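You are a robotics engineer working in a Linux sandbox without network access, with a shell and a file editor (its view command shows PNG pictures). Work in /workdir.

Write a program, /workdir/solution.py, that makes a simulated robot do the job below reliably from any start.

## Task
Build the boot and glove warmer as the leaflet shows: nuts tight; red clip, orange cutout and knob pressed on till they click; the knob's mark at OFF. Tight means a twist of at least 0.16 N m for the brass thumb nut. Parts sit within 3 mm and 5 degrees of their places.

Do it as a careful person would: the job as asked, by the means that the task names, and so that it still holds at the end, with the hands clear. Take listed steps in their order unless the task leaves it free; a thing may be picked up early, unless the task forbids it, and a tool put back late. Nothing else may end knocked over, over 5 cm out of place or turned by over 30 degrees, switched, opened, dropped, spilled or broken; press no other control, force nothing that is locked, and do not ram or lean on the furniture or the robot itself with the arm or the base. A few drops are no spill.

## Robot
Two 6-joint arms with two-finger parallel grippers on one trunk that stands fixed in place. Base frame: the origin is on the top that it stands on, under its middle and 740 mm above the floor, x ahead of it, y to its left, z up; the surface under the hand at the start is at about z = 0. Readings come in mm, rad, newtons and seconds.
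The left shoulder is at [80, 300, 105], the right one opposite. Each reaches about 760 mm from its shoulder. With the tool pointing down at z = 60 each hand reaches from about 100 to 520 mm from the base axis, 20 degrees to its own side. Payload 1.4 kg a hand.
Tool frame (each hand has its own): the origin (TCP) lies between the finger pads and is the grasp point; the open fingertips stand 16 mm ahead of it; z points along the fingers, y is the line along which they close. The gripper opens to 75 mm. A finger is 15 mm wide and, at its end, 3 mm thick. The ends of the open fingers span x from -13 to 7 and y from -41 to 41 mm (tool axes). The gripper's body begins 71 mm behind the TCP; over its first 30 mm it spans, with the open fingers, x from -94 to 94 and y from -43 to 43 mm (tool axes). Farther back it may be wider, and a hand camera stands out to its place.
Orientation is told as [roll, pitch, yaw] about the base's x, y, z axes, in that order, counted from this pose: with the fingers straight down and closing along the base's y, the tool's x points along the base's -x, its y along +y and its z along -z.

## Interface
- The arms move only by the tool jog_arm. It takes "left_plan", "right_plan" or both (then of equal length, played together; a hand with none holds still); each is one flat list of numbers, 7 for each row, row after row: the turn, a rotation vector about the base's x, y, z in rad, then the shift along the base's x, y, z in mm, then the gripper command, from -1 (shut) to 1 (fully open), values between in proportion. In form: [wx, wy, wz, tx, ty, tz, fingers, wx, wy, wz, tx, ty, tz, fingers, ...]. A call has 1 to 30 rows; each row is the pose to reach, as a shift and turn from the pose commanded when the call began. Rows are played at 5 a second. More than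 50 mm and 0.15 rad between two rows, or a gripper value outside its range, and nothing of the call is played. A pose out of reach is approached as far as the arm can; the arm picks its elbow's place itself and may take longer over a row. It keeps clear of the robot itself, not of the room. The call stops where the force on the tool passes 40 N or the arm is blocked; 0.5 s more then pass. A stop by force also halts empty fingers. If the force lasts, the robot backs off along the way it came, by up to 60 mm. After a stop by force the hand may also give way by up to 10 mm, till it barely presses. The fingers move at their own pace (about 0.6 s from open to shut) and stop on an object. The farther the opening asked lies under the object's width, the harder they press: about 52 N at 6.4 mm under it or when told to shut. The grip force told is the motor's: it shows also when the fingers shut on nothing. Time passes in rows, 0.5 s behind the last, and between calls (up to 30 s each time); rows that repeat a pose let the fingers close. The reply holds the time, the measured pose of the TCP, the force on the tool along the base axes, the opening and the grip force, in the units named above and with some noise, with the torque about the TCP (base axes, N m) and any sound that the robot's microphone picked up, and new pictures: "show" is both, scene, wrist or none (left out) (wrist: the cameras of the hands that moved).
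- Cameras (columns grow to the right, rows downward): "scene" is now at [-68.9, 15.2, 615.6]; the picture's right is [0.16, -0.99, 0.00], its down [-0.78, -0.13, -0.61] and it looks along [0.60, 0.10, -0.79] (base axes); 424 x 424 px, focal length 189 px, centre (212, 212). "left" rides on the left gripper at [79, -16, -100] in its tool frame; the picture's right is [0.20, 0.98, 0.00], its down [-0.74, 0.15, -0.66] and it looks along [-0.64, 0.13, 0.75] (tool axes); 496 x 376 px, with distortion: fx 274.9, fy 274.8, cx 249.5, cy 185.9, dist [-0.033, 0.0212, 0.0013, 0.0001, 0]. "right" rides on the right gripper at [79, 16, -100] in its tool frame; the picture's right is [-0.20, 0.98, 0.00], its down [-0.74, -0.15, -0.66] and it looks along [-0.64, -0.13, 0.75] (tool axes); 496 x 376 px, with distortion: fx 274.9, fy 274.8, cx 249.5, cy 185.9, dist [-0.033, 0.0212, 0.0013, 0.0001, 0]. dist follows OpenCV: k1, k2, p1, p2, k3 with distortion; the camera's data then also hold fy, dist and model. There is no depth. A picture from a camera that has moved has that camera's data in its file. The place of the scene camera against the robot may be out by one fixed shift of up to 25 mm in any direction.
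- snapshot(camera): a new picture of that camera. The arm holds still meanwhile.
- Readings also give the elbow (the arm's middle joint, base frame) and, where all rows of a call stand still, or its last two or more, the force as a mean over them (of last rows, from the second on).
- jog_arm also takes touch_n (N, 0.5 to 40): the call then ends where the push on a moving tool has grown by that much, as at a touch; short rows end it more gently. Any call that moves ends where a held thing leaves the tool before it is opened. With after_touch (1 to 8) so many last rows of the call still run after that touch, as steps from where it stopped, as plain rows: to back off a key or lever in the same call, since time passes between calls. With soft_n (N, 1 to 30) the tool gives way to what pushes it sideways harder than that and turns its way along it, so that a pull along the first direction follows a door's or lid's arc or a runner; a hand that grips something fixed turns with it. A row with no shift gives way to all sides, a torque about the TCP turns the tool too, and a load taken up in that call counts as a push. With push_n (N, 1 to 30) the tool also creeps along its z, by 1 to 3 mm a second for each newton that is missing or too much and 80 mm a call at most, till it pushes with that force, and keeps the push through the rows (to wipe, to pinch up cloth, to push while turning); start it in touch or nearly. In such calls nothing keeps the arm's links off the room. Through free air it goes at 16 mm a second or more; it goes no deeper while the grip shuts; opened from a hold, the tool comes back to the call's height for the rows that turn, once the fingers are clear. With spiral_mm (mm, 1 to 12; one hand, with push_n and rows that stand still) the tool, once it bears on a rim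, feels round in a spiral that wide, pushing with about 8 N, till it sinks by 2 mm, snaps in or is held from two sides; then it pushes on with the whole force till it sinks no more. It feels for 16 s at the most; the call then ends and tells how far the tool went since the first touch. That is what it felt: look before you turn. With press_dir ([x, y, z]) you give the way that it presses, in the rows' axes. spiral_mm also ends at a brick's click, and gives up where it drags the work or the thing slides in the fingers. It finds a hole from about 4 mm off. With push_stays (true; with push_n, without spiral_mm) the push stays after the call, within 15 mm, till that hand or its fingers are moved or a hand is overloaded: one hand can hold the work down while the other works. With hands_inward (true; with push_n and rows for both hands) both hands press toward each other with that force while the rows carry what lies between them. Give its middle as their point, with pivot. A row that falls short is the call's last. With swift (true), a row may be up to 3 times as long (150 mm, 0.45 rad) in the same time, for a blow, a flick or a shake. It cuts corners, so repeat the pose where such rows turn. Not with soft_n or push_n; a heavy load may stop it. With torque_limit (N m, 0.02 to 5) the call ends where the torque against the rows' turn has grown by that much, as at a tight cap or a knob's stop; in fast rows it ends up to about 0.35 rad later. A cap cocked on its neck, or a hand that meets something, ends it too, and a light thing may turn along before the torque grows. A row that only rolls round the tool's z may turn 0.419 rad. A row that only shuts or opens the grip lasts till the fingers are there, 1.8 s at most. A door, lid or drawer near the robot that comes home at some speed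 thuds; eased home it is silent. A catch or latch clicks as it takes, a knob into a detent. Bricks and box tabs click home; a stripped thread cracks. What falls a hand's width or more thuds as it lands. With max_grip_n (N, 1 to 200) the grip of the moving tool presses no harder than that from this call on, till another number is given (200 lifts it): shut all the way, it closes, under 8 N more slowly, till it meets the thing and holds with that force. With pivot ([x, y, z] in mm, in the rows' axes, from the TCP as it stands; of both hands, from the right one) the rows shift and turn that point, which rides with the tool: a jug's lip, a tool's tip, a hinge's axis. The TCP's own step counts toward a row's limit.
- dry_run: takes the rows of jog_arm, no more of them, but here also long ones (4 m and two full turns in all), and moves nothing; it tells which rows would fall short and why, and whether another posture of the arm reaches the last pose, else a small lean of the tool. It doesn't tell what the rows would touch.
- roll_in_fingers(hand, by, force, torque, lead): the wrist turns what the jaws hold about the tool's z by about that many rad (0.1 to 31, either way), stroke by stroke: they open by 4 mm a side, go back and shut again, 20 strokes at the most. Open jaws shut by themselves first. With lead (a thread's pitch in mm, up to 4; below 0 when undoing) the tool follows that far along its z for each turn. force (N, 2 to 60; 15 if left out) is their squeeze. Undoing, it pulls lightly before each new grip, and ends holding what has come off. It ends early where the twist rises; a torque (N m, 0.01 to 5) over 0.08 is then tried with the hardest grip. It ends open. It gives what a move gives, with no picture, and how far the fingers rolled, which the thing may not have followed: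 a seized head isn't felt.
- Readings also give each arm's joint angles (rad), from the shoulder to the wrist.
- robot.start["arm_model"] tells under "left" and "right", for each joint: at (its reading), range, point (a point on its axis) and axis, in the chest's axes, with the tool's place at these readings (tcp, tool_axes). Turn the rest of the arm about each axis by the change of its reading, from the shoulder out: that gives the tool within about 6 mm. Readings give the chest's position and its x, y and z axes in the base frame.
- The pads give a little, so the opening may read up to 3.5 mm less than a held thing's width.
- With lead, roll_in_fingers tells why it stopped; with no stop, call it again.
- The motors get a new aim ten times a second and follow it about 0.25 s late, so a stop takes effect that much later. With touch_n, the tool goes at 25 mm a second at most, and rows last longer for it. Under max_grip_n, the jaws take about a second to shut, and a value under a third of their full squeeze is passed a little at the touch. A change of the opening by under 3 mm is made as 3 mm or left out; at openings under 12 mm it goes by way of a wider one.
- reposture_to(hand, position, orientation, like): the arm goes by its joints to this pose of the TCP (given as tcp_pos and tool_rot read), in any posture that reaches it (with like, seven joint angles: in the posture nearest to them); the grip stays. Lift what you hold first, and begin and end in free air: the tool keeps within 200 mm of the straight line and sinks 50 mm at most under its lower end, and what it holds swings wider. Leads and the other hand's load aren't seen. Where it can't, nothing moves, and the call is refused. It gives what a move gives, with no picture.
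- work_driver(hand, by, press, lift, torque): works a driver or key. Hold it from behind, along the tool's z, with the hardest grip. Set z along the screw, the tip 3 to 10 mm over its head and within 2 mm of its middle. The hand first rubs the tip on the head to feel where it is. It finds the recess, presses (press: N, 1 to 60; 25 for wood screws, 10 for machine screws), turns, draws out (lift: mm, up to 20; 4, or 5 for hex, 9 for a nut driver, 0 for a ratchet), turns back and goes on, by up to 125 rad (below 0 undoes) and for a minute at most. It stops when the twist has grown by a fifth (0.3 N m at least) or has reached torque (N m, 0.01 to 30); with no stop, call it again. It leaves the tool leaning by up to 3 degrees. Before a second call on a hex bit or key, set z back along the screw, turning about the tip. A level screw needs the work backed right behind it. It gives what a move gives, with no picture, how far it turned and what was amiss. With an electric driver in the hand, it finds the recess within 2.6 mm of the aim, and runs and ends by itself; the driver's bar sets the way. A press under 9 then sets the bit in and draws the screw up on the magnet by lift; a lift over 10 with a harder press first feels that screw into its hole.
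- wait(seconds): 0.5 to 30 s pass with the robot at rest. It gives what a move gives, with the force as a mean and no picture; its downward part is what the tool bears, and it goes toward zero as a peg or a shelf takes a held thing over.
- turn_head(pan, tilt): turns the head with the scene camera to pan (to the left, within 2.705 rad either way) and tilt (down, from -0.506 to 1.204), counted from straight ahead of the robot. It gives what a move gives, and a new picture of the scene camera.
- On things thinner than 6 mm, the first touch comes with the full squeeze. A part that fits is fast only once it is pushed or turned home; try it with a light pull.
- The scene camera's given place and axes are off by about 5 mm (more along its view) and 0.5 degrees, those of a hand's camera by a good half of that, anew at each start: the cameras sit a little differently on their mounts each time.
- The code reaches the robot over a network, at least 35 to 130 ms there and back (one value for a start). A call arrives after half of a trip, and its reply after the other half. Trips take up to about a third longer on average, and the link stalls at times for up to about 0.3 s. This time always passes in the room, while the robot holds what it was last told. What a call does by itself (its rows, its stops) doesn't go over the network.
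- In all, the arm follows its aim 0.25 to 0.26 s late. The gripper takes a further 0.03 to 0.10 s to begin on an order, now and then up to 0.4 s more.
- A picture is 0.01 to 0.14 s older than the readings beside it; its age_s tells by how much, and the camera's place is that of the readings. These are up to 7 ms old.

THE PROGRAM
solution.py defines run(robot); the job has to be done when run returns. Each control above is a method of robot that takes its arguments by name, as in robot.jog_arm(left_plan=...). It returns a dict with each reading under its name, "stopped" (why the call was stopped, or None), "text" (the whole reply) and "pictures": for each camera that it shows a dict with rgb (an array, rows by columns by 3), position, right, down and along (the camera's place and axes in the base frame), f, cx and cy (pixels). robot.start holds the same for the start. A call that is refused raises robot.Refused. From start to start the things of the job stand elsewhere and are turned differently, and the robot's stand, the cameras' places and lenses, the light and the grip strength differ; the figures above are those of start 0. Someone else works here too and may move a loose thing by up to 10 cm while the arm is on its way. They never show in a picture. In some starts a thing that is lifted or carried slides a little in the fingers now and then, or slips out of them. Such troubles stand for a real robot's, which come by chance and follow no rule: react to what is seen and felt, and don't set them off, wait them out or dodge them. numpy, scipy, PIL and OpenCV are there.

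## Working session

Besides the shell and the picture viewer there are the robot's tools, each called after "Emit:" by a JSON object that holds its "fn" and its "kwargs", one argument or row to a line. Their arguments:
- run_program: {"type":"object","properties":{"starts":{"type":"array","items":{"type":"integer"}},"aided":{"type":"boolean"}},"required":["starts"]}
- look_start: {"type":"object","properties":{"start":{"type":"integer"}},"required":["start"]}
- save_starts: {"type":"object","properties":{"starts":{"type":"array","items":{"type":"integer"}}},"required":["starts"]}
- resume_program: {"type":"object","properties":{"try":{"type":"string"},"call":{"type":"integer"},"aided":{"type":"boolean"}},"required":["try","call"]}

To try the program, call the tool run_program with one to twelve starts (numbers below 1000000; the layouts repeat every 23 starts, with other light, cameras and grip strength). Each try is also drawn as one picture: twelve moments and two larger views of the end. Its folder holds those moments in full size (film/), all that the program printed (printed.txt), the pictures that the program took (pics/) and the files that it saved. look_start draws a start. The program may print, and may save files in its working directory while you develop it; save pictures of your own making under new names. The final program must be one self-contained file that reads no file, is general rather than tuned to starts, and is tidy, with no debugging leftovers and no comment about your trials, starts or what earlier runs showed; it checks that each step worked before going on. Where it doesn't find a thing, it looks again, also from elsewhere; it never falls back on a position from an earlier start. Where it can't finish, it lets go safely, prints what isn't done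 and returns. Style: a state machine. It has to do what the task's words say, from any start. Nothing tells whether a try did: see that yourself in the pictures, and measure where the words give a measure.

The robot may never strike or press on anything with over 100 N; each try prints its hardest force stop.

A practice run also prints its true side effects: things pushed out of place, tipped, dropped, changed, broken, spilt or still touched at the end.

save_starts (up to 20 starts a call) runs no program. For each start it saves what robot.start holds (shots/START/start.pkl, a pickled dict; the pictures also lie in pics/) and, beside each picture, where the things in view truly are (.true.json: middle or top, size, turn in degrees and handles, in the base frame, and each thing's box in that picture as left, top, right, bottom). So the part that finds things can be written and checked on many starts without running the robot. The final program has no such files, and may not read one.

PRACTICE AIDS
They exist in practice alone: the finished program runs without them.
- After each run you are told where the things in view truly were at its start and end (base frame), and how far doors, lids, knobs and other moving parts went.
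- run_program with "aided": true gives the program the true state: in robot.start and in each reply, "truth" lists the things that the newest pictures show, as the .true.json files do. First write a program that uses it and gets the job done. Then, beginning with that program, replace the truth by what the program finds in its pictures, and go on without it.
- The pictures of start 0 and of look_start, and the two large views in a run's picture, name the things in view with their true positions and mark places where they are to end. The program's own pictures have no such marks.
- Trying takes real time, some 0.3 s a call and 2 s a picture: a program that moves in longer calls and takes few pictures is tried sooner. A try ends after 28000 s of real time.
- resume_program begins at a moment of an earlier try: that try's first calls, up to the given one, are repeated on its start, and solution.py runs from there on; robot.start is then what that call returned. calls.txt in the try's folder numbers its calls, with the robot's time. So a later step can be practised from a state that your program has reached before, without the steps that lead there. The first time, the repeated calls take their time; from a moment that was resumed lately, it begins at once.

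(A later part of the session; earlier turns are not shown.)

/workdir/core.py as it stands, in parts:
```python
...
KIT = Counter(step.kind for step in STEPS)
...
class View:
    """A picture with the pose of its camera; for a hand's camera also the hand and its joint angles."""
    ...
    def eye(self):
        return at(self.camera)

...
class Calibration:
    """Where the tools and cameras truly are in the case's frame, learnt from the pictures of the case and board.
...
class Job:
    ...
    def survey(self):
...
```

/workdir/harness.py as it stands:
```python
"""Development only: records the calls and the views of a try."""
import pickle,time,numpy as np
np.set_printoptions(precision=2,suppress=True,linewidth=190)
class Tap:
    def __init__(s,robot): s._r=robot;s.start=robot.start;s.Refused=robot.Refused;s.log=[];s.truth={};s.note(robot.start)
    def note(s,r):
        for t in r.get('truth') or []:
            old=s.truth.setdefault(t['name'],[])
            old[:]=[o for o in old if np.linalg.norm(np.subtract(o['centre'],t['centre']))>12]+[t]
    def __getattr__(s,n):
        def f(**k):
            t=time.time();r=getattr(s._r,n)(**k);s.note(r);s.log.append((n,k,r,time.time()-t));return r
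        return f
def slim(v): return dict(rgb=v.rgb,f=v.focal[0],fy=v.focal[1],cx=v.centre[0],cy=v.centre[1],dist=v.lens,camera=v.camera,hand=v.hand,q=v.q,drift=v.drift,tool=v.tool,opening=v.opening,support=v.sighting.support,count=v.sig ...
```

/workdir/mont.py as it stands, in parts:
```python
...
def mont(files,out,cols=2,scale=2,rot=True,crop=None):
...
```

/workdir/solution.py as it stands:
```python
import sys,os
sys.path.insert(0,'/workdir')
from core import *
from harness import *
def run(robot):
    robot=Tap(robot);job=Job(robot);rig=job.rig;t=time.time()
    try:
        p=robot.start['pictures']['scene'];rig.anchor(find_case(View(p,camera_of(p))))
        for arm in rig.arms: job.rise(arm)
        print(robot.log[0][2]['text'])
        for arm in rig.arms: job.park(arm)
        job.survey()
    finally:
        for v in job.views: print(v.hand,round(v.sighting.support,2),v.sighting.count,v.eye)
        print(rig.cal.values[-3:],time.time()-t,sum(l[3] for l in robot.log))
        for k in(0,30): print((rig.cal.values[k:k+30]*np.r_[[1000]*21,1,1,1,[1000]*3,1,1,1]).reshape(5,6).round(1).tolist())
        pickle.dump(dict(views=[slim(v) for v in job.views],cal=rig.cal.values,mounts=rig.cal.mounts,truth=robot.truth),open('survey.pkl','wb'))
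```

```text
left_gripper_width: 75.0
left_gripper_force: 0.1
left_joint angles: [-0.728, 0.096, 0.0, 1.749, 1.304, 1.578, -0.724]
left_elbow: [94.0, 330.1, 368.0]
right_tcp_pos: [398.3, -295.1, 121.2]
right_tool_rot: [0.01, 0.024, -0.005]
right_force: [-0.2, -0.1, 0.4]
right_moment: [0.05, 0.02, 0.0]
right_gripper_width: 75.0
right_gripper_force: 0.0
right_joint angles: [0.009, 0.456, 0.0, 1.283, 1.428, 1.56, 0.014]
right_elbow: [195.9, -299.1, 341.9]
chest position: [0.0, -0.3, 105.0]
chest axes: [[1.0, 0.0, 0.0], [0.0, 1.0, 0.0], [0.0, 0.0, 1.0]]
head pan, tilt: [0.227, 0.946]
left 60.2 133.9
left 38.7 103.3
left 21.2 87.0
left 16.2 75.5
left 13.6 64.6
left 12.3 55.5
left 15.2 44.0
left 8.7 37.4
left 10.6 29.7
left 5.7 25.4
left 5.9 21.0
left 4.6 17.6
right 44.2 40.7
right 18.8 26.1
right 10.4 17.5
right 5.2 13.8
right 6.7 8.8
right 1.9 7.3
left 0.77 1136 [-48.41 -14.64 352.15]
left 0.69 1284 [-51.75 135.73 379.6 ]
left 0.69 1647 [-172.48 -146.83  333.05]
left 0.66 1379 [-274.22 -107.79  309.31]
left 0.6 104 [ 93.93 299.37 362.24]
left 0.48 67 [ 74.2  166.89 308.69]
left 0.66 240 [-69.73 360.78 401.93]
left 0.98 36 [  70.4  -223.86  330.95]
left 0.67 81 [-64.05 429.5  277.99]
left 0.45 146 [-243.81  336.74  325.67]
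left 0.78 389 [-167.95   58.48  284.3 ]
left 0.61 59 [-11.75 212.41 283.49]
left 0.7 1003 [-136.58 -120.11  343.66]
left 0.79 15 [-323.4   325.64  327.67]
left 0.55 169 [-141.17  267.84  367.24]
left 0.7 932 [ 10.4  -98.21 332.19]
right 0.65 1435 [-123.71 -300.61  310.46]
right 0.63 1769 [-215.75 -213.06  353.4 ]
right 0.67 1336 [-242.63  -14.52  345.82]
right 0.69 1364 [-146.53 -211.24  394.3 ]
right 0.94 83 [  70.73 -453.66  372.03]
right 0.8 101 [-145.86 -642.82  350.71]
right 0.93 59 [-122.54 -366.95  430.89]
right 0.62 1604 [-135.8  -368.76  358.13]
right 0.94 104 [ -45.36 -440.04  353.51]
right 0.69 261 [-224.29 -310.25  294.24]
[ -0.   340.44 204.46] 127.98224568367004 117.27708721160889
[[-0.8, 6.4, 1.9, 38.7, 16.1, -57.7], [0.0, 0.8, 1.0, 5.1, 8.0, -0.0], [2.6, 0.2, 0.1, 0.2, 0.9, 0.8], [-4.5, -2.4, 2.0, -1.8, -2.2, -1.2], [-1.4, -21.4, -0.0, 7.8, -5.4, -2.5]]
[[11.0, 4.2, 2.5, -23.6, -58.6, 6.6], [0.0, 0.8, 1.0, 4.6, 8.2, -0.0], [2.0, 0.2, -0.0, 0.6, 1.0, 0.6], [-1.2, -3.1, -2.8, 0.1, 3.8, 0.2], [6.1, -21.4, 0.0, -8.5, 4.9, 1.2]]

start 12: the program ran to its end; ended at 149 s after 69 calls; force stops 0; side effects: none; picture: runs/010_start12/film.png
truly, at the start (base frame, mm): white fan wheel middle [445.0, 5.0, 20.0], turned -90.0 degrees; copper heater block middle [437.0, -124.0, 26.0], turned 149.0 degrees; green dust filter middle [528.0, -103.0, 9.0], turned 0.0 degrees; black charcoal filter middle [507.0, -59.0, 28.0], turned 98.0 degrees; black warmer deck middle [251.0, 546.0, 22.0], turned -88.0 degrees; short air pipe middle [439.0, 450.0, 51.0], turned 1.0 degrees; yellow glove nozzle middle [285.0, -85.0, 32.0], turned -90.0 degrees; long air pipe middle [489.0, 548.0, 81.0], turned -28.0 degrees; blue boot nozzle middle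 [469.0, 243.0, 32.0], turned 94.0 degrees; short air pipe middle [482.0, 306.0, 51.0], turned 133.0 degrees; yellow glove nozzle middle [192.0, -168.0, 32.0], turned 89.0 degrees; red fan clip middle [457.0, 128.0, 12.0], turned -140.0 degrees; orange thermal cutout middle [317.0, -231.0, 11.0], turned -42.0 degrees; brass thumb nut middle [517.0, -241.0, 8.0], turned 151.0 degrees; brass thumb nut middle [380.0, -233.0, 9.0], turned 10.0 degrees; white timer knob middle [285.0, 5.0, 16.0], turned -90.0 degrees
truly, at the end (base frame, mm): white fan wheel middle [445.0, 5.0, 20.0], turned -90.0 degrees; copper heater block middle [437.0, -124.0, 26.0], turned 149.0 degrees; green dust filter middle [528.0, -103.0, 9.0], turned 0.0 degrees; black charcoal filter middle [507.0, -59.0, 28.0], turned 98.0 degrees; black warmer deck middle [251.0, 546.0, 22.0], turned -88.0 degrees; long air pipe middle [427.0, 615.0, 81.0], turned -55.0 degrees; blue boot nozzle middle [381.0, 540.0, 32.0], turned -127.0 degrees; short air pipe middle [439.0, 450.0, 51.0], turned 1.0 degrees; yellow glove nozzle middle [285.0, -85.0, 32.0], turned -90.0 degrees; long air pipe middle [489.0, 548.0, 81.0], turned -28.0 degrees; blue boot nozzle middle [469.0, 243.0, 32.0], turned 94.0 degrees; short air pipe middle [482.0, 306.0, 51.0], turned 133.0 degrees; yellow glove nozzle middle [192.0, -168.0, 32.0], turned 89.0 degrees; orange thermal cutout middle [317.0, -231.0, 11.0], turned -42.0 degrees; brass thumb nut middle [517.0, -241.0, 8.0], turned 151.0 degrees; brass thumb nut middle [380.0, -233.0, 9.0], turned 10.0 degrees
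clock: 1.3
left_tcp_pos: [398.5, 294.4, 115.5]
left_tool_rot: [-0.01, 0.003, 0.005]
left_force: [0.5, -0.6, 0.7]
left_moment: [-0.02, 0.02, -0.01]
left_gripper_width: 75.0
left_gripper_force: 0.1
left_joint angles: [0.009, 0.436, 0.0, 1.328, 1.381, 1.56, 0.014]
left_elbow: [191.9, 299.1, 343.9]
right_tcp_pos: [397.9, -294.9, 120.6]
right_tool_rot: [0.01, 0.023, 0.0]
right_force: [-0.1, -0.1, 0.3]
right_moment: [-0.02, 0.01, -0.03]
right_gripper_width: 75.0
right_gripper_force: 0.0
right_joint angles: [0.009, 0.456, 0.0, 1.285, 1.424, 1.56, 0.009]
right_elbow: [195.8, -299.0, 342.0]
chest position: [0.1, -0.0, 104.8]
chest axes: [[1.0, 0.0, 0.0], [0.0, 1.0, 0.0], [0.0, 0.0, 1.0]]
head pan, tilt: [0.283, 1.021]
left 59.9 131.9
left 35.6 104.4
left 31.4 82.1
left 15.2 70.5
left 11.2 62.0
left 14.1 50.6
left 11.8 41.8
left 8.2 35.6
left 5.1 31.8
left 5.6 27.4
left 6.6 22.6
left 3.2 20.1
right 35.9 36.7
right 17.6 22.5
right 10.5 14.5
right 5.8 10.2
right 3.8 7.3
right 2.2 5.7
left 0.78 1234 [-58.5   -7.16 355.63]
left 0.79 1227 [-51.28 128.88 379.91]
left 0.73 1606 [-180.29 -139.78  339.12]
left 0.73 1322 [-275.2  -102.63  314.33]
left 0.76 192 [155.05 148.46 314.15]
left 0.49 51 [-53.37 277.41 347.12]
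left 0.65 169 [-118.54  314.38  335.75]
left 0.06 56 [-222.33  346.42  340.25]
left 0.68 21 [ 48.53 251.67 355.59]
left 0.83 387 [-44.32 -62.99 397.98]
left 0.79 328 [-228.55   29.69  277.41]
left 0.41 57 [-29.51 348.29 373.1 ]
left 0.82 358 [-23.71 -77.69 313.24]
left 0.75 1012 [-130.26  319.01  289.24]
left 0.77 398 [ -71.11 -233.32  330.55]
left 0.82 567 [-131.84   97.91  398.19]
right 0.57 1709 [-254.89 -190.1   292.18]
right 0.69 1471 [  10.75 -225.58  339.55]
right 0.69 1320 [ -85.21 -115.62  378.09]
right 0.61 1297 [-113.89 -252.55  304.87]
right 0.75 88 [ -58.77 -466.26  346.08]
right 0.8 105 [ -61.95 -465.8   421.49]
right 0.68 96 [ -65.65 -508.26  371.99]
right 0.71 109 [-206.17 -367.56  349.16]
right 0.77 32 [  47.4  -366.2   360.89]
right 0.84 73 [  20.45 -443.27  367.49]
[ -0.   343.78 204.64] 126.80808448791504 116.39130997657776
[[4.9, 10.5, -5.3, 18.4, -14.0, -71.8], [0.0, 0.8, 1.0, 4.6, 8.5, 0.0], [2.5, 0.1, 0.0, 0.5, 1.0, 0.8], [-1.9, -4.5, -3.9, 2.4, 2.9, 1.6], [1.8, -19.0, 0.0, 4.3, -2.6, -0.5]]
[[-1.9, 5.3, -10.7, -5.5, -0.9, -29.1], [0.0, 0.8, 0.9, 4.4, 8.8, 0.0], [2.6, 0.2, -0.0, 0.4, 0.8, 0.9], [-1.5, 0.2, -0.8, 2.0, 0.8, -1.6], [5.4, -7.4, -0.0, -3.6, 0.2, 0.9]]

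start 13: the program ran to its end; ended at 147 s after 68 calls; force stops 0; side effects: none; picture: runs/010_start13/film.png
truly, at the start (base frame, mm): white fan wheel middle [445.0, 5.0, 20.0], turned -90.0 degrees; copper heater block middle [472.0, -112.0, 26.0], turned -121.0 degrees; green dust filter middle [361.0, -239.0, 23.0], turned -106.0 degrees; black charcoal filter middle [455.0, -185.0, 29.0], turned -90.0 degrees; black warmer deck middle [193.0, 488.0, 22.0], turned -178.0 degrees; long air pipe middle [479.0, 727.0, 16.0], turned 180.0 degrees; yellow glove nozzle middle [198.0, -183.0, 32.0], turned 68.0 degrees; long air pipe middle [518.0, 535.0, 75.0], turned 20.0 degrees; blue boot nozzle middle [397.0, 395.0, 32.0], turned 132.0 degrees; short air pipe middle [465.0, 349.0, 51.0], turned 73.0 degrees; yellow glove nozzle middle [285.0, -165.0, 32.0], turned -90.0 degrees; orange thermal cutout middle [515.0, -217.0, 8.0], turned 53.0 degrees; brass thumb nut middle [392.0, -165.0, 14.0], turned 92.0 degrees; brass thumb nut middle [441.0, -237.0, 8.0], turned 173.0 degrees; white timer knob middle [285.0, 5.0, 16.0], turned -90.0 degrees; brown parts board middle [345.0, 205.0, 11.0], turned -90.0 degrees
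truly, at the end (base frame, mm): white fan wheel middle [445.0, 5.0, 20.0], turned -90.0 degrees; copper heater block middle [472.0, -112.0, 26.0], turned -121.0 degrees; green dust filter middle [361.0, -239.0, 23.0], turned -106.0 degrees; black charcoal filter middle [455.0, -185.0, 29.0], turned -90.0 degrees; black warmer deck middle [193.0, 488.0, 22.0], turned -178.0 degrees; long air pipe middle [479.0, 727.0, 16.0], turned 180.0 degrees; blue boot nozzle middle [413.0, 593.0, 32.0], turned -39.0 degrees; short air pipe middle [362.0, 513.0, 51.0], turned 100.0 degrees; yellow glove nozzle middle [198.0, -183.0, 32.0], turned 68.0 degrees; long air pipe middle [518.0, 535.0, 75.0], turned 20.0 degrees; blue boot nozzle middle [397.0, 395.0, 32.0], turned 132.0 degrees; short air pipe middle [465.0, 349.0, 51.0], turned 73.0 degrees; yellow glove nozzle middle [285.0, -165.0, 32.0], turned -90.0 degrees; orange thermal cutout middle [515.0, -217.0, 8.0], turned 53.0 degrees; brass thumb nut middle [392.0, -165.0, 14.0], turned 92.0 degrees; brass thumb nut middle [441.0, -237.0, 8.0], turned 173.0 degrees
clock: 1.3
left_tcp_pos: [397.4, 293.7, 115.8]
left_tool_rot: [-0.012, 0.009, 0.0]
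left_force: [-0.1, -0.6, -0.1]
left_moment: [-0.02, -0.03, 0.0]
left_gripper_width: 75.0
left_gripper_force: 0.0
left_joint angles: [0.01, 0.436, 0.0, 1.332, 1.384, 1.559, 0.01]
left_elbow: [191.1, 299.1, 343.9]
right_tcp_pos: [398.2, -295.6, 121.0]
right_tool_rot: [0.007, 0.023, -0.004]
right_force: [0.1, 0.5, -0.3]
right_moment: [-0.02, -0.01, -0.02]
right_gripper_width: 75.0
right_gripper_force: 0.0
right_joint angles: [0.009, 0.456, 0.0, 1.285, 1.424, 1.562, 0.012]
right_elbow: [196.0, -298.9, 342.0]
chest position: [0.1, 0.0, 105.0]
chest axes: [[1.0, 0.0, 0.0], [0.0, 1.0, 0.0], [0.0, 0.0, 1.0]]
head pan, tilt: [0.358, 0.967]
left 61.4 131.0
left 37.3 102.4
left 30.8 80.6
left 15.4 69.0
left 17.1 56.3
left 9.7 49.1
left 11.7 40.1
left 8.3 33.5
left 5.7 29.0
left 5.8 24.6
left 4.0 21.5
left 4.6 17.9
right 26.7 33.4
right 13.6 23.1
right 7.5 16.7
right 4.5 13.5
right 3.9 10.7
right 2.6 8.6
left 0.81 1149 [-46.09  -6.5  354.65]
left 0.79 1300 [-57.42 136.45 369.61]
left 0.77 1583 [-169.99 -141.53  338.06]
left 0.74 1349 [-274.35 -113.63  313.38]
left 0.78 226 [167.07 158.56 315.12]
left 0.99 50 [-45.02 280.92 349.37]
left 0.71 191 [-116.28  328.66  332.1 ]
left 0.57 55 [-231.47  345.04  331.92]
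left 0.76 519 [-143.3  -141.81  357.49]
left 0.82 1299 [-25.29 122.69 337.92]
left 0.85 786 [ 18.02 -68.94 385.49]
left 0.94 26 [-70.27 364.25 302.54]
left 1.0 27 [-56.24 326.9  360.24]
left 0.82 297 [-60.59 -24.7  312.03]
left 0.79 1066 [  9.53  55.99 370.32]
left 0.77 52 [-207.65  174.63  279.23]
right 0.74 1445 [-125.97 -308.25  305.36]
right 0.73 1806 [-220.4  -216.8   360.24]
right 0.34 1344 [-242.93  -19.48  347.93]
right 0.78 1494 [ -76.3  -188.23  414.2 ]
right 0.7 602 [-116.95 -607.84  331.7 ]
right 0.79 54 [-186.26 -399.46  308.52]
right 0.84 67 [-128.12 -366.32  437.32]
right 0.86 41 [ 198.32 -352.31  322.07]
right 0.75 1611 [-181.46 -423.81  340.11]
right 0.0 0 [  57.05 -156.56  264.5 ]
[ -0.   344.9  201.99] 130.77739763259888 119.28256797790527
[[3.8, 6.0, 3.5, 4.0, -23.4, -8.7], [0.0, 0.9, 1.0, 4.8, 7.2, -0.0], [2.7, 0.2, 0.1, 0.3, 0.9, 0.8], [0.9, 1.6, 2.3, -0.9, 0.7, 4.8], [3.5, -18.1, 0.0, 5.1, -1.0, -0.6]]
[[0.9, 5.3, -2.4, -18.0, -12.6, 14.3], [0.0, 1.0, 1.0, 5.4, 9.0, -0.0], [2.1, 0.2, 0.1, 0.7, 1.1, 0.8], [-0.6, -1.4, -3.1, 0.9, -0.5, -9.1], [3.3, -26.0, 0.0, -4.5, -1.1, 1.5]]
```

```bash
cd /workdir && sed -i "s/^def run(robot):/def run(robot):\n    sys.stdout=open('log.txt','w',buffering=1)/" solution.py && head -8 solution.py
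```

```text
import sys,os
sys.path.insert(0,'/workdir')
from core import *
from harness import *
def run(robot):
    sys.stdout=open('log.txt','w',buffering=1)
    robot=Tap(robot);job=Job(robot);rig=job.rig;t=time.time()
    try:
```

Emit:
{"fn": "run_program", "kwargs": {
  "starts": [14,15,16,17,18,19,20,21,22],
  "aided": true
}}

```text
start 14: the program ran to its end; ended at 169 s after 73 calls; force stops 0; side effects: none; picture: runs/011_start14/film.png
truly, at the start (base frame, mm): white fan wheel middle [395.0, -45.0, 20.0], turned -90.0 degrees; copper heater block middle [441.0, -127.0, 26.0], turned 29.0 degrees; green dust filter middle [289.0, -295.0, 23.0], turned -100.0 degrees; black charcoal filter middle [483.0, -251.0, 11.0], turned 26.0 degrees; black warmer deck middle [173.0, 522.0, 22.0], turned -68.0 degrees; blue boot nozzle middle [471.0, 466.0, 26.0], turned -58.0 degrees; yellow glove nozzle middle [235.0, -135.0, 32.0], turned -90.0 degrees; long air pipe middle [348.0, 450.0, 81.0], turned -39.0 degrees; blue boot nozzle middle [350.0, 385.0, 32.0], turned -90.0 degrees; short air pipe middle [434.0, 314.0, 51.0], turned -114.0 degrees; yellow glove nozzle middle [261.0, -232.0, 32.0], turned -90.0 degrees; orange thermal cutout middle [386.0, -179.0, 14.0], turned 60.0 degrees; brass thumb nut middle [325.0, -160.0, 14.0], turned -90.0 degrees; brass thumb nut middle [366.0, -286.0, 8.0], turned 127.0 degrees; white timer knob middle [163.0, -242.0, 16.0], turned 17.0 degrees; brown parts board middle [295.0, 155.0, 11.0], turned -90.0 degrees
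truly, at the end (base frame, mm): white fan wheel middle [395.0, -45.0, 20.0], turned -90.0 degrees; copper heater block middle [441.0, -127.0, 26.0], turned 29.0 degrees; green dust filter middle [289.0, -295.0, 23.0], turned -100.0 degrees; black charcoal filter middle [483.0, -251.0, 11.0], turned 26.0 degrees; black warmer deck middle [173.0, 522.0, 22.0], turned -68.0 degrees; long air pipe middle [407.0, 596.0, 75.0], turned 95.0 degrees; blue boot nozzle middle [471.0, 466.0, 26.0], turned -58.0 degrees; short air pipe middle [339.0, 565.0, 51.0], turned 171.0 degrees; yellow glove nozzle middle [235.0, -135.0, 32.0], turned -90.0 degrees; long air pipe middle [348.0, 450.0, 81.0], turned -39.0 degrees; blue boot nozzle middle [350.0, 385.0, 32.0], turned -90.0 degrees; short air pipe middle [434.0, 314.0, 51.0], turned -114.0 degrees; yellow glove nozzle middle [261.0, -232.0, 32.0], turned -90.0 degrees; orange thermal cutout middle [386.0, -179.0, 14.0], turned 60.0 degrees; brass thumb nut middle [325.0, -160.0, 14.0], turned -90.0 degrees; brass thumb nut middle [366.0, -286.0, 8.0], turned 127.0 degrees

start 15: the program ran to its end; ended at 134 s after 66 calls; force stops 0; side effects: none; picture: runs/011_start15/film.png
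truly, at the start (base frame, mm): white fan wheel middle [445.0, 5.0, 20.0], turned -90.0 degrees; copper heater block middle [544.0, -89.0, 12.0], turned 153.0 degrees; green dust filter middle [534.0, -157.0, 6.0], turned -8.0 degrees; black charcoal filter middle [439.0, -168.0, 29.0], turned -90.0 degrees; black warmer deck middle [220.0, 525.0, 22.0], turned 60.0 degrees; long air pipe middle [409.0, 451.0, 81.0], turned 130.0 degrees; blue boot nozzle middle [397.0, 541.0, 32.0], turned 129.0 degrees; short air pipe middle [518.0, 522.0, 45.0], turned -109.0 degrees; yellow glove nozzle middle [285.0, -85.0, 32.0], turned -90.0 degrees; long air pipe middle [474.0, 652.0, 75.0], turned 164.0 degrees; blue boot nozzle middle [407.0, 384.0, 32.0], turned -24.0 degrees; short air pipe middle [456.0, 314.0, 51.0], turned -113.0 degrees; yellow glove nozzle middle [274.0, -186.0, 32.0], turned 25.0 degrees; red fan clip middle [462.0, 194.0, 12.0], turned 163.0 degrees; orange thermal cutout middle [461.0, -218.0, 14.0], turned 76.0 degrees; brass thumb nut middle [519.0, -224.0, 8.0], turned 162.0 degrees
truly, at the end (base frame, mm): white fan wheel middle [445.0, 5.0, 20.0], turned -90.0 degrees; copper heater block middle [544.0, -89.0, 12.0], turned 153.0 degrees; green dust filter middle [534.0, -157.0, 6.0], turned -8.0 degrees; black charcoal filter middle [439.0, -168.0, 29.0], turned -90.0 degrees; black warmer deck middle [220.0, 525.0, 22.0], turned 60.0 degrees; long air pipe middle [409.0, 451.0, 81.0], turned 130.0 degrees; blue boot nozzle middle [397.0, 541.0, 32.0], turned 129.0 degrees; short air pipe middle [518.0, 522.0, 45.0], turned -109.0 degrees; yellow glove nozzle middle [285.0, -85.0, 32.0], turned -90.0 degrees; long air pipe middle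 [474.0, 652.0, 75.0], turned 164.0 degrees; blue boot nozzle middle [407.0, 384.0, 32.0], turned -24.0 degrees; short air pipe middle [456.0, 314.0, 51.0], turned -113.0 degrees; yellow glove nozzle middle [274.0, -186.0, 32.0], turned 25.0 degrees; orange thermal cutout middle [461.0, -218.0, 14.0], turned 76.0 degrees; brass thumb nut middle [519.0, -224.0, 8.0], turned 162.0 degrees; brass thumb nut middle [407.0, -244.0, 8.0], turned -112.0 degrees

start 16: the program ran to its end; ended at 136 s after 67 calls; force stops 0; side effects: none; picture: runs/011_start16/film.png
truly, at the start (base frame, mm): white fan wheel middle [445.0, 5.0, 20.0], turned -90.0 degrees; copper heater block middle [519.0, -96.0, 20.0], turned -7.0 degrees; green dust filter middle [491.0, -161.0, 29.0], turned -108.0 degrees; black charcoal filter middle [485.0, -216.0, 29.0], turned -97.0 degrees; black warmer deck middle [206.0, 533.0, 22.0], turned 116.0 degrees; long air pipe middle [435.0, 568.0, 81.0], turned -9.0 degrees; blue boot nozzle middle [398.0, 492.0, 32.0], turned 116.0 degrees; yellow glove nozzle middle [205.0, -194.0, 32.0], turned 166.0 degrees; long air pipe middle [493.0, 512.0, 81.0], turned 124.0 degrees; blue boot nozzle middle [400.0, 395.0, 32.0], turned -2.0 degrees; short air pipe middle [455.0, 324.0, 51.0], turned 91.0 degrees; yellow glove nozzle middle [303.0, -181.0, 32.0], turned -111.0 degrees; red fan clip middle [472.0, 93.0, 12.0], turned 82.0 degrees; orange thermal cutout middle [427.0, -154.0, 14.0], turned 81.0 degrees; brass thumb nut middle [351.0, -243.0, 8.0], turned -14.0 degrees; brass thumb nut middle [460.0, -109.0, 14.0], turned -25.0 degrees
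truly, at the end (base frame, mm): white fan wheel middle [445.0, 5.0, 20.0], turned -90.0 degrees; copper heater block middle [519.0, -96.0, 20.0], turned -7.0 degrees; green dust filter middle [491.0, -161.0, 29.0], turned -108.0 degrees; black charcoal filter middle [485.0, -216.0, 29.0], turned -97.0 degrees; black warmer deck middle [206.0, 533.0, 22.0], turned 116.0 degrees; long air pipe middle [435.0, 568.0, 81.0], turned -9.0 degrees; blue boot nozzle middle [398.0, 492.0, 32.0], turned 116.0 degrees; short air pipe middle [469.0, 686.0, 13.0], turned -178.0 degrees; yellow glove nozzle middle [205.0, -194.0, 32.0], turned 166.0 degrees; long air pipe middle [493.0, 512.0, 81.0], turned 124.0 degrees; blue boot nozzle middle [400.0, 395.0, 32.0], turned -2.0 degrees; short air pipe middle [455.0, 324.0, 51.0], turned 91.0 degrees; yellow glove nozzle middle [303.0, -181.0, 32.0], turned -111.0 degrees; orange thermal cutout middle [427.0, -154.0, 14.0], turned 81.0 degrees; brass thumb nut middle [351.0, -243.0, 8.0], turned -14.0 degrees; brass thumb nut middle [460.0, -109.0, 14.0], turned -25.0 degrees

start 17: the program ran to its end; ended at 155 s after 72 calls; force stops 0; side effects: none; picture: runs/011_start17/film.png
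truly, at the start (base frame, mm): white fan wheel middle [445.0, 5.0, 20.0], turned -90.0 degrees; copper heater block middle [441.0, -86.0, 26.0], turned -70.0 degrees; green dust filter middle [535.0, -118.0, 6.0], turned -91.0 degrees; black charcoal filter middle [532.0, -209.0, 8.0], turned -1.0 degrees; black warmer deck middle [211.0, 571.0, 22.0], turned -107.0 degrees; long air pipe middle [490.0, 653.0, 75.0], turned -152.0 degrees; blue boot nozzle middle [394.0, 469.0, 32.0], turned -163.0 degrees; short air pipe middle [513.0, 538.0, 45.0], turned 168.0 degrees; yellow glove nozzle middle [308.0, -190.0, 32.0], turned 143.0 degrees; long air pipe middle [465.0, 525.0, 81.0], turned -90.0 degrees; blue boot nozzle middle [407.0, 388.0, 32.0], turned -86.0 degrees; short air pipe middle [466.0, 194.0, 51.0], turned 106.0 degrees; yellow glove nozzle middle [205.0, -176.0, 32.0], turned -66.0 degrees; orange thermal cutout middle [375.0, -45.0, 21.0], turned -90.0 degrees; brass thumb nut middle [375.0, -110.0, 14.0], turned -90.0 degrees; brass thumb nut middle [363.0, -193.0, 14.0], turned 6.0 degrees
truly, at the end (base frame, mm): white fan wheel middle [445.0, 5.0, 20.0], turned -90.0 degrees; copper heater block middle [441.0, -86.0, 26.0], turned -70.0 degrees; green dust filter middle [535.0, -118.0, 6.0], turned -91.0 degrees; black charcoal filter middle [532.0, -209.0, 8.0], turned -1.0 degrees; black warmer deck middle [211.0, 571.0, 22.0], turned -107.0 degrees; long air pipe middle [490.0, 653.0, 75.0], turned -152.0 degrees; blue boot nozzle middle [394.0, 469.0, 32.0], turned -163.0 degrees; short air pipe middle [513.0, 538.0, 45.0], turned 168.0 degrees; yellow glove nozzle middle [308.0, -190.0, 32.0], turned 143.0 degrees; long air pipe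 middle [465.0, 525.0, 81.0], turned -90.0 degrees; blue boot nozzle middle [407.0, 388.0, 32.0], turned -86.0 degrees; short air pipe middle [466.0, 194.0, 51.0], turned 106.0 degrees; yellow glove nozzle middle [205.0, -176.0, 32.0], turned -66.0 degrees; orange thermal cutout middle [375.0, -45.0, 21.0], turned -90.0 degrees; brass thumb nut middle [375.0, -110.0, 14.0], turned -90.0 degrees; brass thumb nut middle [363.0, -193.0, 14.0], turned 6.0 degrees

start 18: the program ran to its end; ended at 146 s after 70 calls; force stops 0; side effects: none; picture: runs/011_start18/film.png
truly, at the start (base frame, mm): white fan wheel middle [395.0, -95.0, 20.0], turned -90.0 degrees; copper heater block middle [353.0, -364.0, 12.0], turned -80.0 degrees; green dust filter middle [402.0, -190.0, 29.0], turned -170.0 degrees; black charcoal filter middle [341.0, -272.0, 29.0], turned -36.0 degrees; black warmer deck middle [225.0, 395.0, 22.0], turned -90.0 degrees; long air pipe middle [467.0, 428.0, 75.0], turned 119.0 degrees; blue boot nozzle middle [450.0, 554.0, 26.0], turned 177.0 degrees; short air pipe middle [387.0, 424.0, 51.0], turned -163.0 degrees; yellow glove nozzle middle [235.0, -185.0, 32.0], turned -90.0 degrees; blue boot nozzle middle [351.0, 301.0, 32.0], turned 171.0 degrees; short air pipe middle [431.0, 49.0, 51.0], turned -36.0 degrees; yellow glove nozzle middle [235.0, -265.0, 32.0], turned -90.0 degrees; orange thermal cutout middle [284.0, -265.0, 14.0], turned 164.0 degrees; brass thumb nut middle [325.0, -210.0, 14.0], turned -90.0 degrees; brass thumb nut middle [469.0, -337.0, 8.0], turned 55.0 degrees; white timer knob middle [172.0, -286.0, 16.0], turned -86.0 degrees
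truly, at the end (base frame, mm): white fan wheel middle [395.0, -95.0, 20.0], turned -90.0 degrees; copper heater block middle [353.0, -364.0, 12.0], turned -80.0 degrees; green dust filter middle [402.0, -190.0, 29.0], turned -170.0 degrees; black charcoal filter middle [341.0, -272.0, 29.0], turned -36.0 degrees; black warmer deck middle [225.0, 395.0, 22.0], turned -90.0 degrees; long air pipe middle [467.0, 428.0, 75.0], turned 119.0 degrees; blue boot nozzle middle [450.0, 554.0, 26.0], turned 177.0 degrees; short air pipe middle [387.0, 424.0, 51.0], turned -163.0 degrees; yellow glove nozzle middle [235.0, -185.0, 32.0], turned -90.0 degrees; long air pipe middle [354.0, 547.0, 75.0], turned -52.0 degrees; blue boot nozzle middle [351.0, 301.0, 32.0], turned 171.0 degrees; short air pipe middle [431.0, 49.0, 51.0], turned -36.0 degrees; yellow glove nozzle middle [235.0, -265.0, 32.0], turned -90.0 degrees; orange thermal cutout middle [284.0, -265.0, 14.0], turned 164.0 degrees; brass thumb nut middle [325.0, -210.0, 14.0], turned -90.0 degrees; brass thumb nut middle [469.0, -337.0, 8.0], turned 55.0 degrees

start 19: the program ran to its end; ended at 146 s after 71 calls; force stops 0; side effects: none; picture: runs/011_start19/film.png
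truly, at the start (base frame, mm): white fan wheel middle [445.0, -95.0, 20.0], turned -90.0 degrees; copper heater block middle [499.0, -356.0, 12.0], turned -62.0 degrees; green dust filter middle [495.0, -238.0, 29.0], turned -61.0 degrees; black charcoal filter middle [455.0, -285.0, 29.0], turned -90.0 degrees; black warmer deck middle [275.0, 395.0, 22.0], turned -90.0 degrees; long air pipe middle [599.0, 477.0, 15.0], turned 90.0 degrees; short air pipe middle [417.0, 389.0, 51.0], turned -97.0 degrees; yellow glove nozzle middle [285.0, -185.0, 32.0], turned -90.0 degrees; long air pipe middle [474.0, 379.0, 81.0], turned 78.0 degrees; blue boot nozzle middle [414.0, 317.0, 32.0], turned -85.0 degrees; short air pipe middle [474.0, 143.0, 51.0], turned 179.0 degrees; yellow glove nozzle middle [230.0, -271.0, 32.0], turned 22.0 degrees; orange thermal cutout middle [327.0, -254.0, 14.0], turned -44.0 degrees; brass thumb nut middle [364.0, -294.0, 14.0], turned -86.0 degrees; brass thumb nut middle [421.0, -329.0, 11.0], turned -82.0 degrees; white timer knob middle [285.0, -95.0, 16.0], turned -90.0 degrees
truly, at the end (base frame, mm): white fan wheel middle [445.0, -95.0, 20.0], turned -90.0 degrees; copper heater block middle [499.0, -356.0, 12.0], turned -62.0 degrees; green dust filter middle [495.0, -238.0, 29.0], turned -61.0 degrees; black charcoal filter middle [455.0, -285.0, 29.0], turned -90.0 degrees; black warmer deck middle [275.0, 395.0, 22.0], turned -90.0 degrees; long air pipe middle [599.0, 477.0, 15.0], turned 90.0 degrees; blue boot nozzle middle [400.0, 554.0, 26.0], turned 1.0 degrees; short air pipe middle [417.0, 389.0, 51.0], turned -97.0 degrees; yellow glove nozzle middle [285.0, -185.0, 32.0], turned -90.0 degrees; long air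 pipe middle [474.0, 379.0, 81.0], turned 78.0 degrees; blue boot nozzle middle [414.0, 317.0, 32.0], turned -85.0 degrees; short air pipe middle [474.0, 143.0, 51.0], turned 179.0 degrees; yellow glove nozzle middle [230.0, -271.0, 32.0], turned 22.0 degrees; orange thermal cutout middle [327.0, -254.0, 14.0], turned -44.0 degrees; brass thumb nut middle [364.0, -294.0, 14.0], turned -86.0 degrees; brass thumb nut middle [421.0, -329.0, 11.0], turned -82.0 degrees

start 20: the program ran to its end; ended at 140 s after 68 calls; force stops 0; side effects: none; picture: runs/011_start20/film.png
truly, at the start (base frame, mm): white fan wheel middle [459.0, 20.0, 20.0], turned -166.0 degrees; copper heater block middle [473.0, -92.0, 26.0], turned -80.0 degrees; green dust filter middle [389.0, -165.0, 29.0], turned -150.0 degrees; black charcoal filter middle [493.0, -255.0, 8.0], turned -27.0 degrees; black warmer deck middle [198.0, 500.0, 22.0], turned 169.0 degrees; long air pipe middle [440.0, 618.0, 81.0], turned -33.0 degrees; short air pipe middle [514.0, 611.0, 45.0], turned -12.0 degrees; yellow glove nozzle middle [285.0, -85.0, 32.0], turned -90.0 degrees; long air pipe middle [587.0, 488.0, 15.0], turned 91.0 degrees; blue boot nozzle middle [471.0, 350.0, 32.0], turned 10.0 degrees; short air pipe middle [466.0, 422.0, 51.0], turned -63.0 degrees; yellow glove nozzle middle [162.0, -181.0, 17.0], turned 90.0 degrees; red fan clip middle [459.0, 170.0, 12.0], turned 58.0 degrees; orange thermal cutout middle [415.0, -78.0, 14.0], turned 135.0 degrees; brass thumb nut middle [322.0, -241.0, 8.0], turned 98.0 degrees; brass thumb nut middle [477.0, -169.0, 14.0], turned 148.0 degrees
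truly, at the end (base frame, mm): white fan wheel middle [459.0, 20.0, 20.0], turned -166.0 degrees; copper heater block middle [473.0, -92.0, 26.0], turned -80.0 degrees; green dust filter middle [389.0, -165.0, 29.0], turned -150.0 degrees; black charcoal filter middle [493.0, -255.0, 8.0], turned -27.0 degrees; black warmer deck middle [198.0, 500.0, 22.0], turned 169.0 degrees; long air pipe middle [440.0, 618.0, 81.0], turned -33.0 degrees; blue boot nozzle middle [400.0, 555.0, 32.0], turned -90.0 degrees; short air pipe middle [514.0, 611.0, 45.0], turned -12.0 degrees; yellow glove nozzle middle [285.0, -85.0, 32.0], turned -90.0 degrees; long air pipe middle [587.0, 488.0, 15.0], turned 91.0 degrees; blue boot nozzle middle [471.0, 350.0, 32.0], turned 10.0 degrees; short air pipe middle [466.0, 422.0, 51.0], turned -63.0 degrees; yellow glove nozzle middle [162.0, -181.0, 17.0], turned 90.0 degrees; orange thermal cutout middle [415.0, -78.0, 14.0], turned 135.0 degrees; brass thumb nut middle [322.0, -241.0, 8.0], turned 98.0 degrees; brass thumb nut middle [477.0, -169.0, 14.0], turned 148.0 degrees

start 21: the program ran to its end; ended at 144 s after 70 calls; force stops 0; side effects: none; picture: runs/011_start21/film.png
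truly, at the start (base frame, mm): white fan wheel middle [445.0, -395.0, 20.0], turned -90.0 degrees; copper heater block middle [455.0, -475.0, 26.0], turned -90.0 degrees; green dust filter middle [460.0, -549.0, 29.0], turned -78.0 degrees; black charcoal filter middle [455.0, -585.0, 29.0], turned -90.0 degrees; black warmer deck middle [214.0, 63.0, 22.0], turned 178.0 degrees; long air pipe middle [514.0, 323.0, 16.0], turned 156.0 degrees; blue boot nozzle middle [510.0, 139.0, 30.0], turned -23.0 degrees; short air pipe middle [454.0, 77.0, 51.0], turned -78.0 degrees; yellow glove nozzle middle [214.0, -562.0, 32.0], turned 85.0 degrees; long air pipe middle [392.0, 223.0, 81.0], turned 62.0 degrees; blue boot nozzle middle [400.0, 35.0, 32.0], turned -90.0 degrees; short air pipe middle [455.0, -123.0, 51.0], turned 84.0 degrees; yellow glove nozzle middle [270.0, -588.0, 32.0], turned 125.0 degrees; orange thermal cutout middle [511.0, -620.0, 8.0], turned -111.0 degrees; brass thumb nut middle [405.0, -634.0, 9.0], turned -178.0 degrees; brass thumb nut middle [338.0, -640.0, 8.0], turned 169.0 degrees
truly, at the end (base frame, mm): white fan wheel middle [445.0, -395.0, 20.0], turned -90.0 degrees; copper heater block middle [455.0, -475.0, 26.0], turned -90.0 degrees; green dust filter middle [460.0, -549.0, 29.0], turned -78.0 degrees; black charcoal filter middle [455.0, -585.0, 29.0], turned -90.0 degrees; black warmer deck middle [214.0, 63.0, 22.0], turned 178.0 degrees; long air pipe middle [514.0, 323.0, 16.0], turned 156.0 degrees; blue boot nozzle middle [510.0, 139.0, 30.0], turned -23.0 degrees; short air pipe middle [454.0, 77.0, 51.0], turned -78.0 degrees; yellow glove nozzle middle [214.0, -562.0, 32.0], turned 85.0 degrees; long air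 pipe middle [392.0, 224.0, 81.0], turned 62.0 degrees; blue boot nozzle middle [400.0, 35.0, 32.0], turned -90.0 degrees; short air pipe middle [455.0, -123.0, 51.0], turned 84.0 degrees; yellow glove nozzle middle [270.0, -588.0, 32.0], turned 125.0 degrees; red fan clip middle [467.0, -329.0, 12.0], turned 44.0 degrees; orange thermal cutout middle [511.0, -620.0, 8.0], turned -111.0 degrees; brass thumb nut middle [405.0, -634.0, 9.0], turned -178.0 degrees

start 22: the program ran to its end; ended at 146 s after 67 calls; force stops 0; side effects: none; picture: runs/011_start22/film.png
truly, at the start (base frame, mm): white fan wheel middle [468.0, 6.0, 20.0], turned -5.0 degrees; copper heater block middle [455.0, -75.0, 26.0], turned -90.0 degrees; green dust filter middle [495.0, -127.0, 29.0], turned -28.0 degrees; black charcoal filter middle [455.0, -185.0, 29.0], turned -90.0 degrees; black warmer deck middle [181.0, 515.0, 22.0], turned -31.0 degrees; long air pipe middle [494.0, 612.0, 81.0], turned -80.0 degrees; blue boot nozzle middle [434.0, 513.0, 32.0], turned 56.0 degrees; yellow glove nozzle middle [285.0, -85.0, 32.0], turned -90.0 degrees; long air pipe middle [424.0, 724.0, 15.0], turned 3.0 degrees; blue boot nozzle middle [400.0, 435.0, 32.0], turned -90.0 degrees; short air pipe middle [457.0, 159.0, 51.0], turned 157.0 degrees; yellow glove nozzle middle [256.0, -175.0, 32.0], turned -14.0 degrees; orange thermal cutout middle [315.0, -290.0, 8.0], turned -93.0 degrees; brass thumb nut middle [449.0, -236.0, 8.0], turned -52.0 degrees; brass thumb nut middle [364.0, -216.0, 14.0], turned 60.0 degrees; white timer knob middle [285.0, 5.0, 16.0], turned -90.0 degrees
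truly, at the end (base frame, mm): white fan wheel middle [468.0, 6.0, 20.0], turned -5.0 degrees; copper heater block middle [455.0, -75.0, 26.0], turned -90.0 degrees; green dust filter middle [495.0, -127.0, 29.0], turned -28.0 degrees; black charcoal filter middle [455.0, -185.0, 29.0], turned -90.0 degrees; black warmer deck middle [181.0, 515.0, 22.0], turned -31.0 degrees; long air pipe middle [494.0, 612.0, 81.0], turned -80.0 degrees; blue boot nozzle middle [434.0, 513.0, 32.0], turned 56.0 degrees; short air pipe middle [376.0, 622.0, 51.0], turned 82.0 degrees; yellow glove nozzle middle [285.0, -85.0, 32.0], turned -90.0 degrees; long air pipe middle [424.0, 724.0, 15.0], turned 3.0 degrees; blue boot nozzle middle [400.0, 435.0, 32.0], turned -90.0 degrees; short air pipe middle [457.0, 159.0, 51.0], turned 157.0 degrees; yellow glove nozzle middle [256.0, -175.0, 32.0], turned -14.0 degrees; red fan clip middle [370.0, 15.0, 12.0], turned -90.0 degrees; orange thermal cutout middle [315.0, -290.0, 8.0], turned -93.0 degrees; brass thumb nut middle [449.0, -236.0, 8.0], turned -52.0 degrees
```

```bash
cd /workdir && cat > data.py <<'E'
"""dev: survey datasets"""
import glob,pickle,numpy as np
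import core
from core import *
np.set_printoptions(precision=2,suppress=True,linewidth=190)
NAMES={'white fan wheel':'FAN','copper heater block':'HEATER','green dust filter':'DUST_FILTER','black charcoal filter':'CHARCOAL_FILTER','black warmer deck':'DECK','long air pipe':'LONG_PIPE','short air pipe':'SHORT_PIPE','blue boot nozzle':'BLUE_NOZZLE','yellow glove nozzle':'YELLOW_NOZZLE','red fan clip':'CLIP','orange thermal cutout':'CUTOUT','brass thumb nut':'NUT','white timer knob':'KNOB'}
def unslim(d):
    v=View(d,d['camera'],d['hand'],d['q'],d['drift'],d['tool'],d['opening']);v.support=d['support'];v.count=d['count'];return v
def path(s): return sorted(glob.glob(f'/workdir/runs/*_start{s}/survey.pkl'))[-1]
def load(s):
    d=pickle.load(open(path(s),'rb'))
    views=[unslim(v) for v in d['views']]
    cal=Calibration(d['mounts'],np.eye(4));cal.values=d['cal']
    t=d['truth']
    if 'brown parts board' in t: o=np.r_[t['brown parts board'][0]['centre'][:2],0]
    elif 'grey warmer case' in t: o=np.r_[np.add(t['grey warmer case'][0]['centre'][:2],[25,0]),0]
    else: o=np.r_[np.round((d['cal'][-2:]-[45,5])/50)*50+[45,5],0]
    truth=[(getattr(core,NAMES[n]),np.array(e['centre'])-o,e) for n,es in t.items() if n in NAMES for e in es]
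    return views,cal,truth,o
E
python3 - <<'E'
from data import *
for s in range(23):
    v,cal,t,o=load(s)
    c=Counter(k for k,_,_ in t)
    print(s,len(v),o[:2],len(t),[k.name for k in KIT if c[k]!=KIT[k]])
v,cal,t,o=load(12)
for k,c,e in t: print(k.name,c,{a:b for a,b in e.items() if a not in('name','centre')})
E
```

```text
0 27 [345.   5.] 17 ['knob']
1 26 [345. 205.] 18 []
2 27 [345.  55.] 18 []
3 27 [345. 105.] 18 []
4 27 [ 345. -195.] 18 []
5 27 [345. 205.] 18 []
6 27 [345. 205.] 18 []
7 26 [345. 205.] 18 []
8 25 [345. 205.] 18 []
9 25 [295.  55.] 18 []
10 26 [345. 205.] 18 []
11 26 [345. 205.] 17 ['knob']
12 26 [345. 205.] 18 []
13 26 [345. 205.] 18 []
14 26 [295. 155.] 18 []
15 25 [345. 205.] 18 []
16 26 [345. 205.] 18 []
17 26 [345. 205.] 18 []
18 27 [295. 105.] 18 []
19 27 [345. 105.] 18 []
20 25 [345. 205.] 18 []
21 28 [ 345. -195.] 17 ['knob']
22 25 [345. 205.] 18 []
fan wheel [ 100. -200.   20.] {'size': [56.0, 56.0, 28.0], 'yaw': -90.0, 'tilt': 0, 'foot_top_z': [6.0, 34.0]}
heater [  92. -329.   26.] {'size': [24.0, 56.0, 40.0], 'yaw': 149.0, 'tilt': 0, 'foot_top_z': [6.0, 46.0]}
dust filter [ 183. -308.    9.] {'size': [12.0, 56.0, 46.0], 'yaw': 0.0, 'tilt': 92, 'foot_top_z': [0.0, 19.0]}
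charcoal filter [ 162. -264.   28.] {'size': [16.0, 56.0, 46.0], 'yaw': 98.0, 'tilt': 12, 'foot_top_z': [0.0, 57.0]}
deck [-94. 341.  22.] {'size': [260.0, 160.0, 32.0], 'yaw': -88.0, 'tilt': 0, 'foot_top_z': [6.0, 38.0]}
short pipe [ 94. 245.  51.] {'size': [26.0, 26.0, 90.0], 'yaw': 1.0, 'tilt': 0, 'foot_top_z': [6.0, 96.0]}
short pipe [137. 101.  51.] {'size': [26.0, 26.0, 90.0], 'yaw': 133.0, 'tilt': 0, 'foot_top_z': [6.0, 96.0]}
yellow nozzle [ -60. -290.   32.] {'size': [34.0, 34.0, 52.0], 'yaw': -90.0, 'tilt': 0, 'foot_top_z': [6.0, 58.0]}
yellow nozzle [-153. -373.   32.] {'size': [34.0, 34.0, 52.0], 'yaw': 89.0, 'tilt': 0, 'foot_top_z': [6.0, 58.0]}
long pipe [ 82. 410.  81.] {'size': [32.0, 32.0, 150.0], 'yaw': -55.0, 'tilt': 0, 'foot_top_z': [6.0, 156.0]}
long pipe [144. 343.  81.] {'size': [32.0, 32.0, 150.0], 'yaw': -28.0, 'tilt': 0, 'foot_top_z': [6.0, 156.0]}
blue nozzle [ 36. 335.  32.] {'size': [40.0, 40.0, 52.0], 'yaw': -127.0, 'tilt': 0, 'foot_top_z': [6.0, 58.0]}
blue nozzle [124.  38.  32.] {'size': [40.0, 40.0, 52.0], 'yaw': 94.0, 'tilt': 0, 'foot_top_z': [6.0, 58.0]}
red clip [112. -77.  12.] {'size': [16.0, 16.0, 12.0], 'yaw': -140.0, 'tilt': 0, 'foot_top_z': [6.0, 18.0]}
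orange cutout [ -28. -436.   11.] {'size': [16.0, 16.0, 30.0], 'yaw': -42.0, 'tilt': 104, 'foot_top_z': [-4.0, 26.0]}
thumb nut [ 172. -446.    8.] {'size': [30.0, 30.0, 16.0], 'yaw': 151.0, 'tilt': 0, 'foot_top_z': [0.0, 16.0]}
thumb nut [  35. -438.    9.] {'size': [30.0, 30.0, 16.0], 'yaw': 10.0, 'tilt': 6, 'foot_top_z': [-1.0, 18.0]}
knob [ -60. -200.   16.] {'size': [28.0, 28.0, 19.0], 'yaw': -90.0, 'tilt': 0, 'foot_top_z': [6.0, 25.0]}
```

```bash
cd /workdir && cat mont.py; python3 - <<'E'
from data import *
from mont import mont
v,cal,t,o=load(12)
mont([x.rgb for x in v[4:10]+v[20:26]],'v/m.png',3,1.0)
E
```

```text
import sys,cv2,numpy as np,glob
def mont(files,out,cols=2,scale=2,rot=True,crop=None):
    ims=[]
    for f in files:
        im=cv2.imread(f) if isinstance(f,str) else f
        if crop: im=im[crop[1]:crop[3],crop[0]:crop[2]]
        if rot: im=im[::-1,::-1]
        im=cv2.resize(im,None,fx=scale,fy=scale,interpolation=cv2.INTER_CUBIC)
        if isinstance(f,str): cv2.putText(im,f.split('/')[-1][:-4],(3,14),0,.5,(0,255,255),1)
        ims.append(im)
    H=max(i.shape[0] for i in ims);W=max(i.shape[1] for i in ims)
    ims=[cv2.copyMakeBorder(i,0,H-i.shape[0],0,W-i.shape[1],0) for i in ims]
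    while len(ims)%cols: ims.append(np.zeros_like(ims[0]))
    cv2.imwrite(out,np.vstack([np.hstack(ims[i:i+cols]) for i in range(0,len(ims),cols)]))
if __name__=='__main__':
    run,cols,scale=sys.argv[1],int(sys.argv[2]),float(sys.argv[3])
    fs=[glob.glob(f'{run}/pics/{int(n):03d}_*.png')[0] for n in sys.argv[4:]]
    mont(fs,'v/m.png',cols,scale)
```

```bash
cd /workdir && python3 - <<'E'
from data import *
from mont import mont
v,cal,t,o=load(12)
mont([x.rgb[...,::-1] for x in v[4:10]+v[20:26]],'v/m.png',3,1.0)
E
```

```text
(no output)
```

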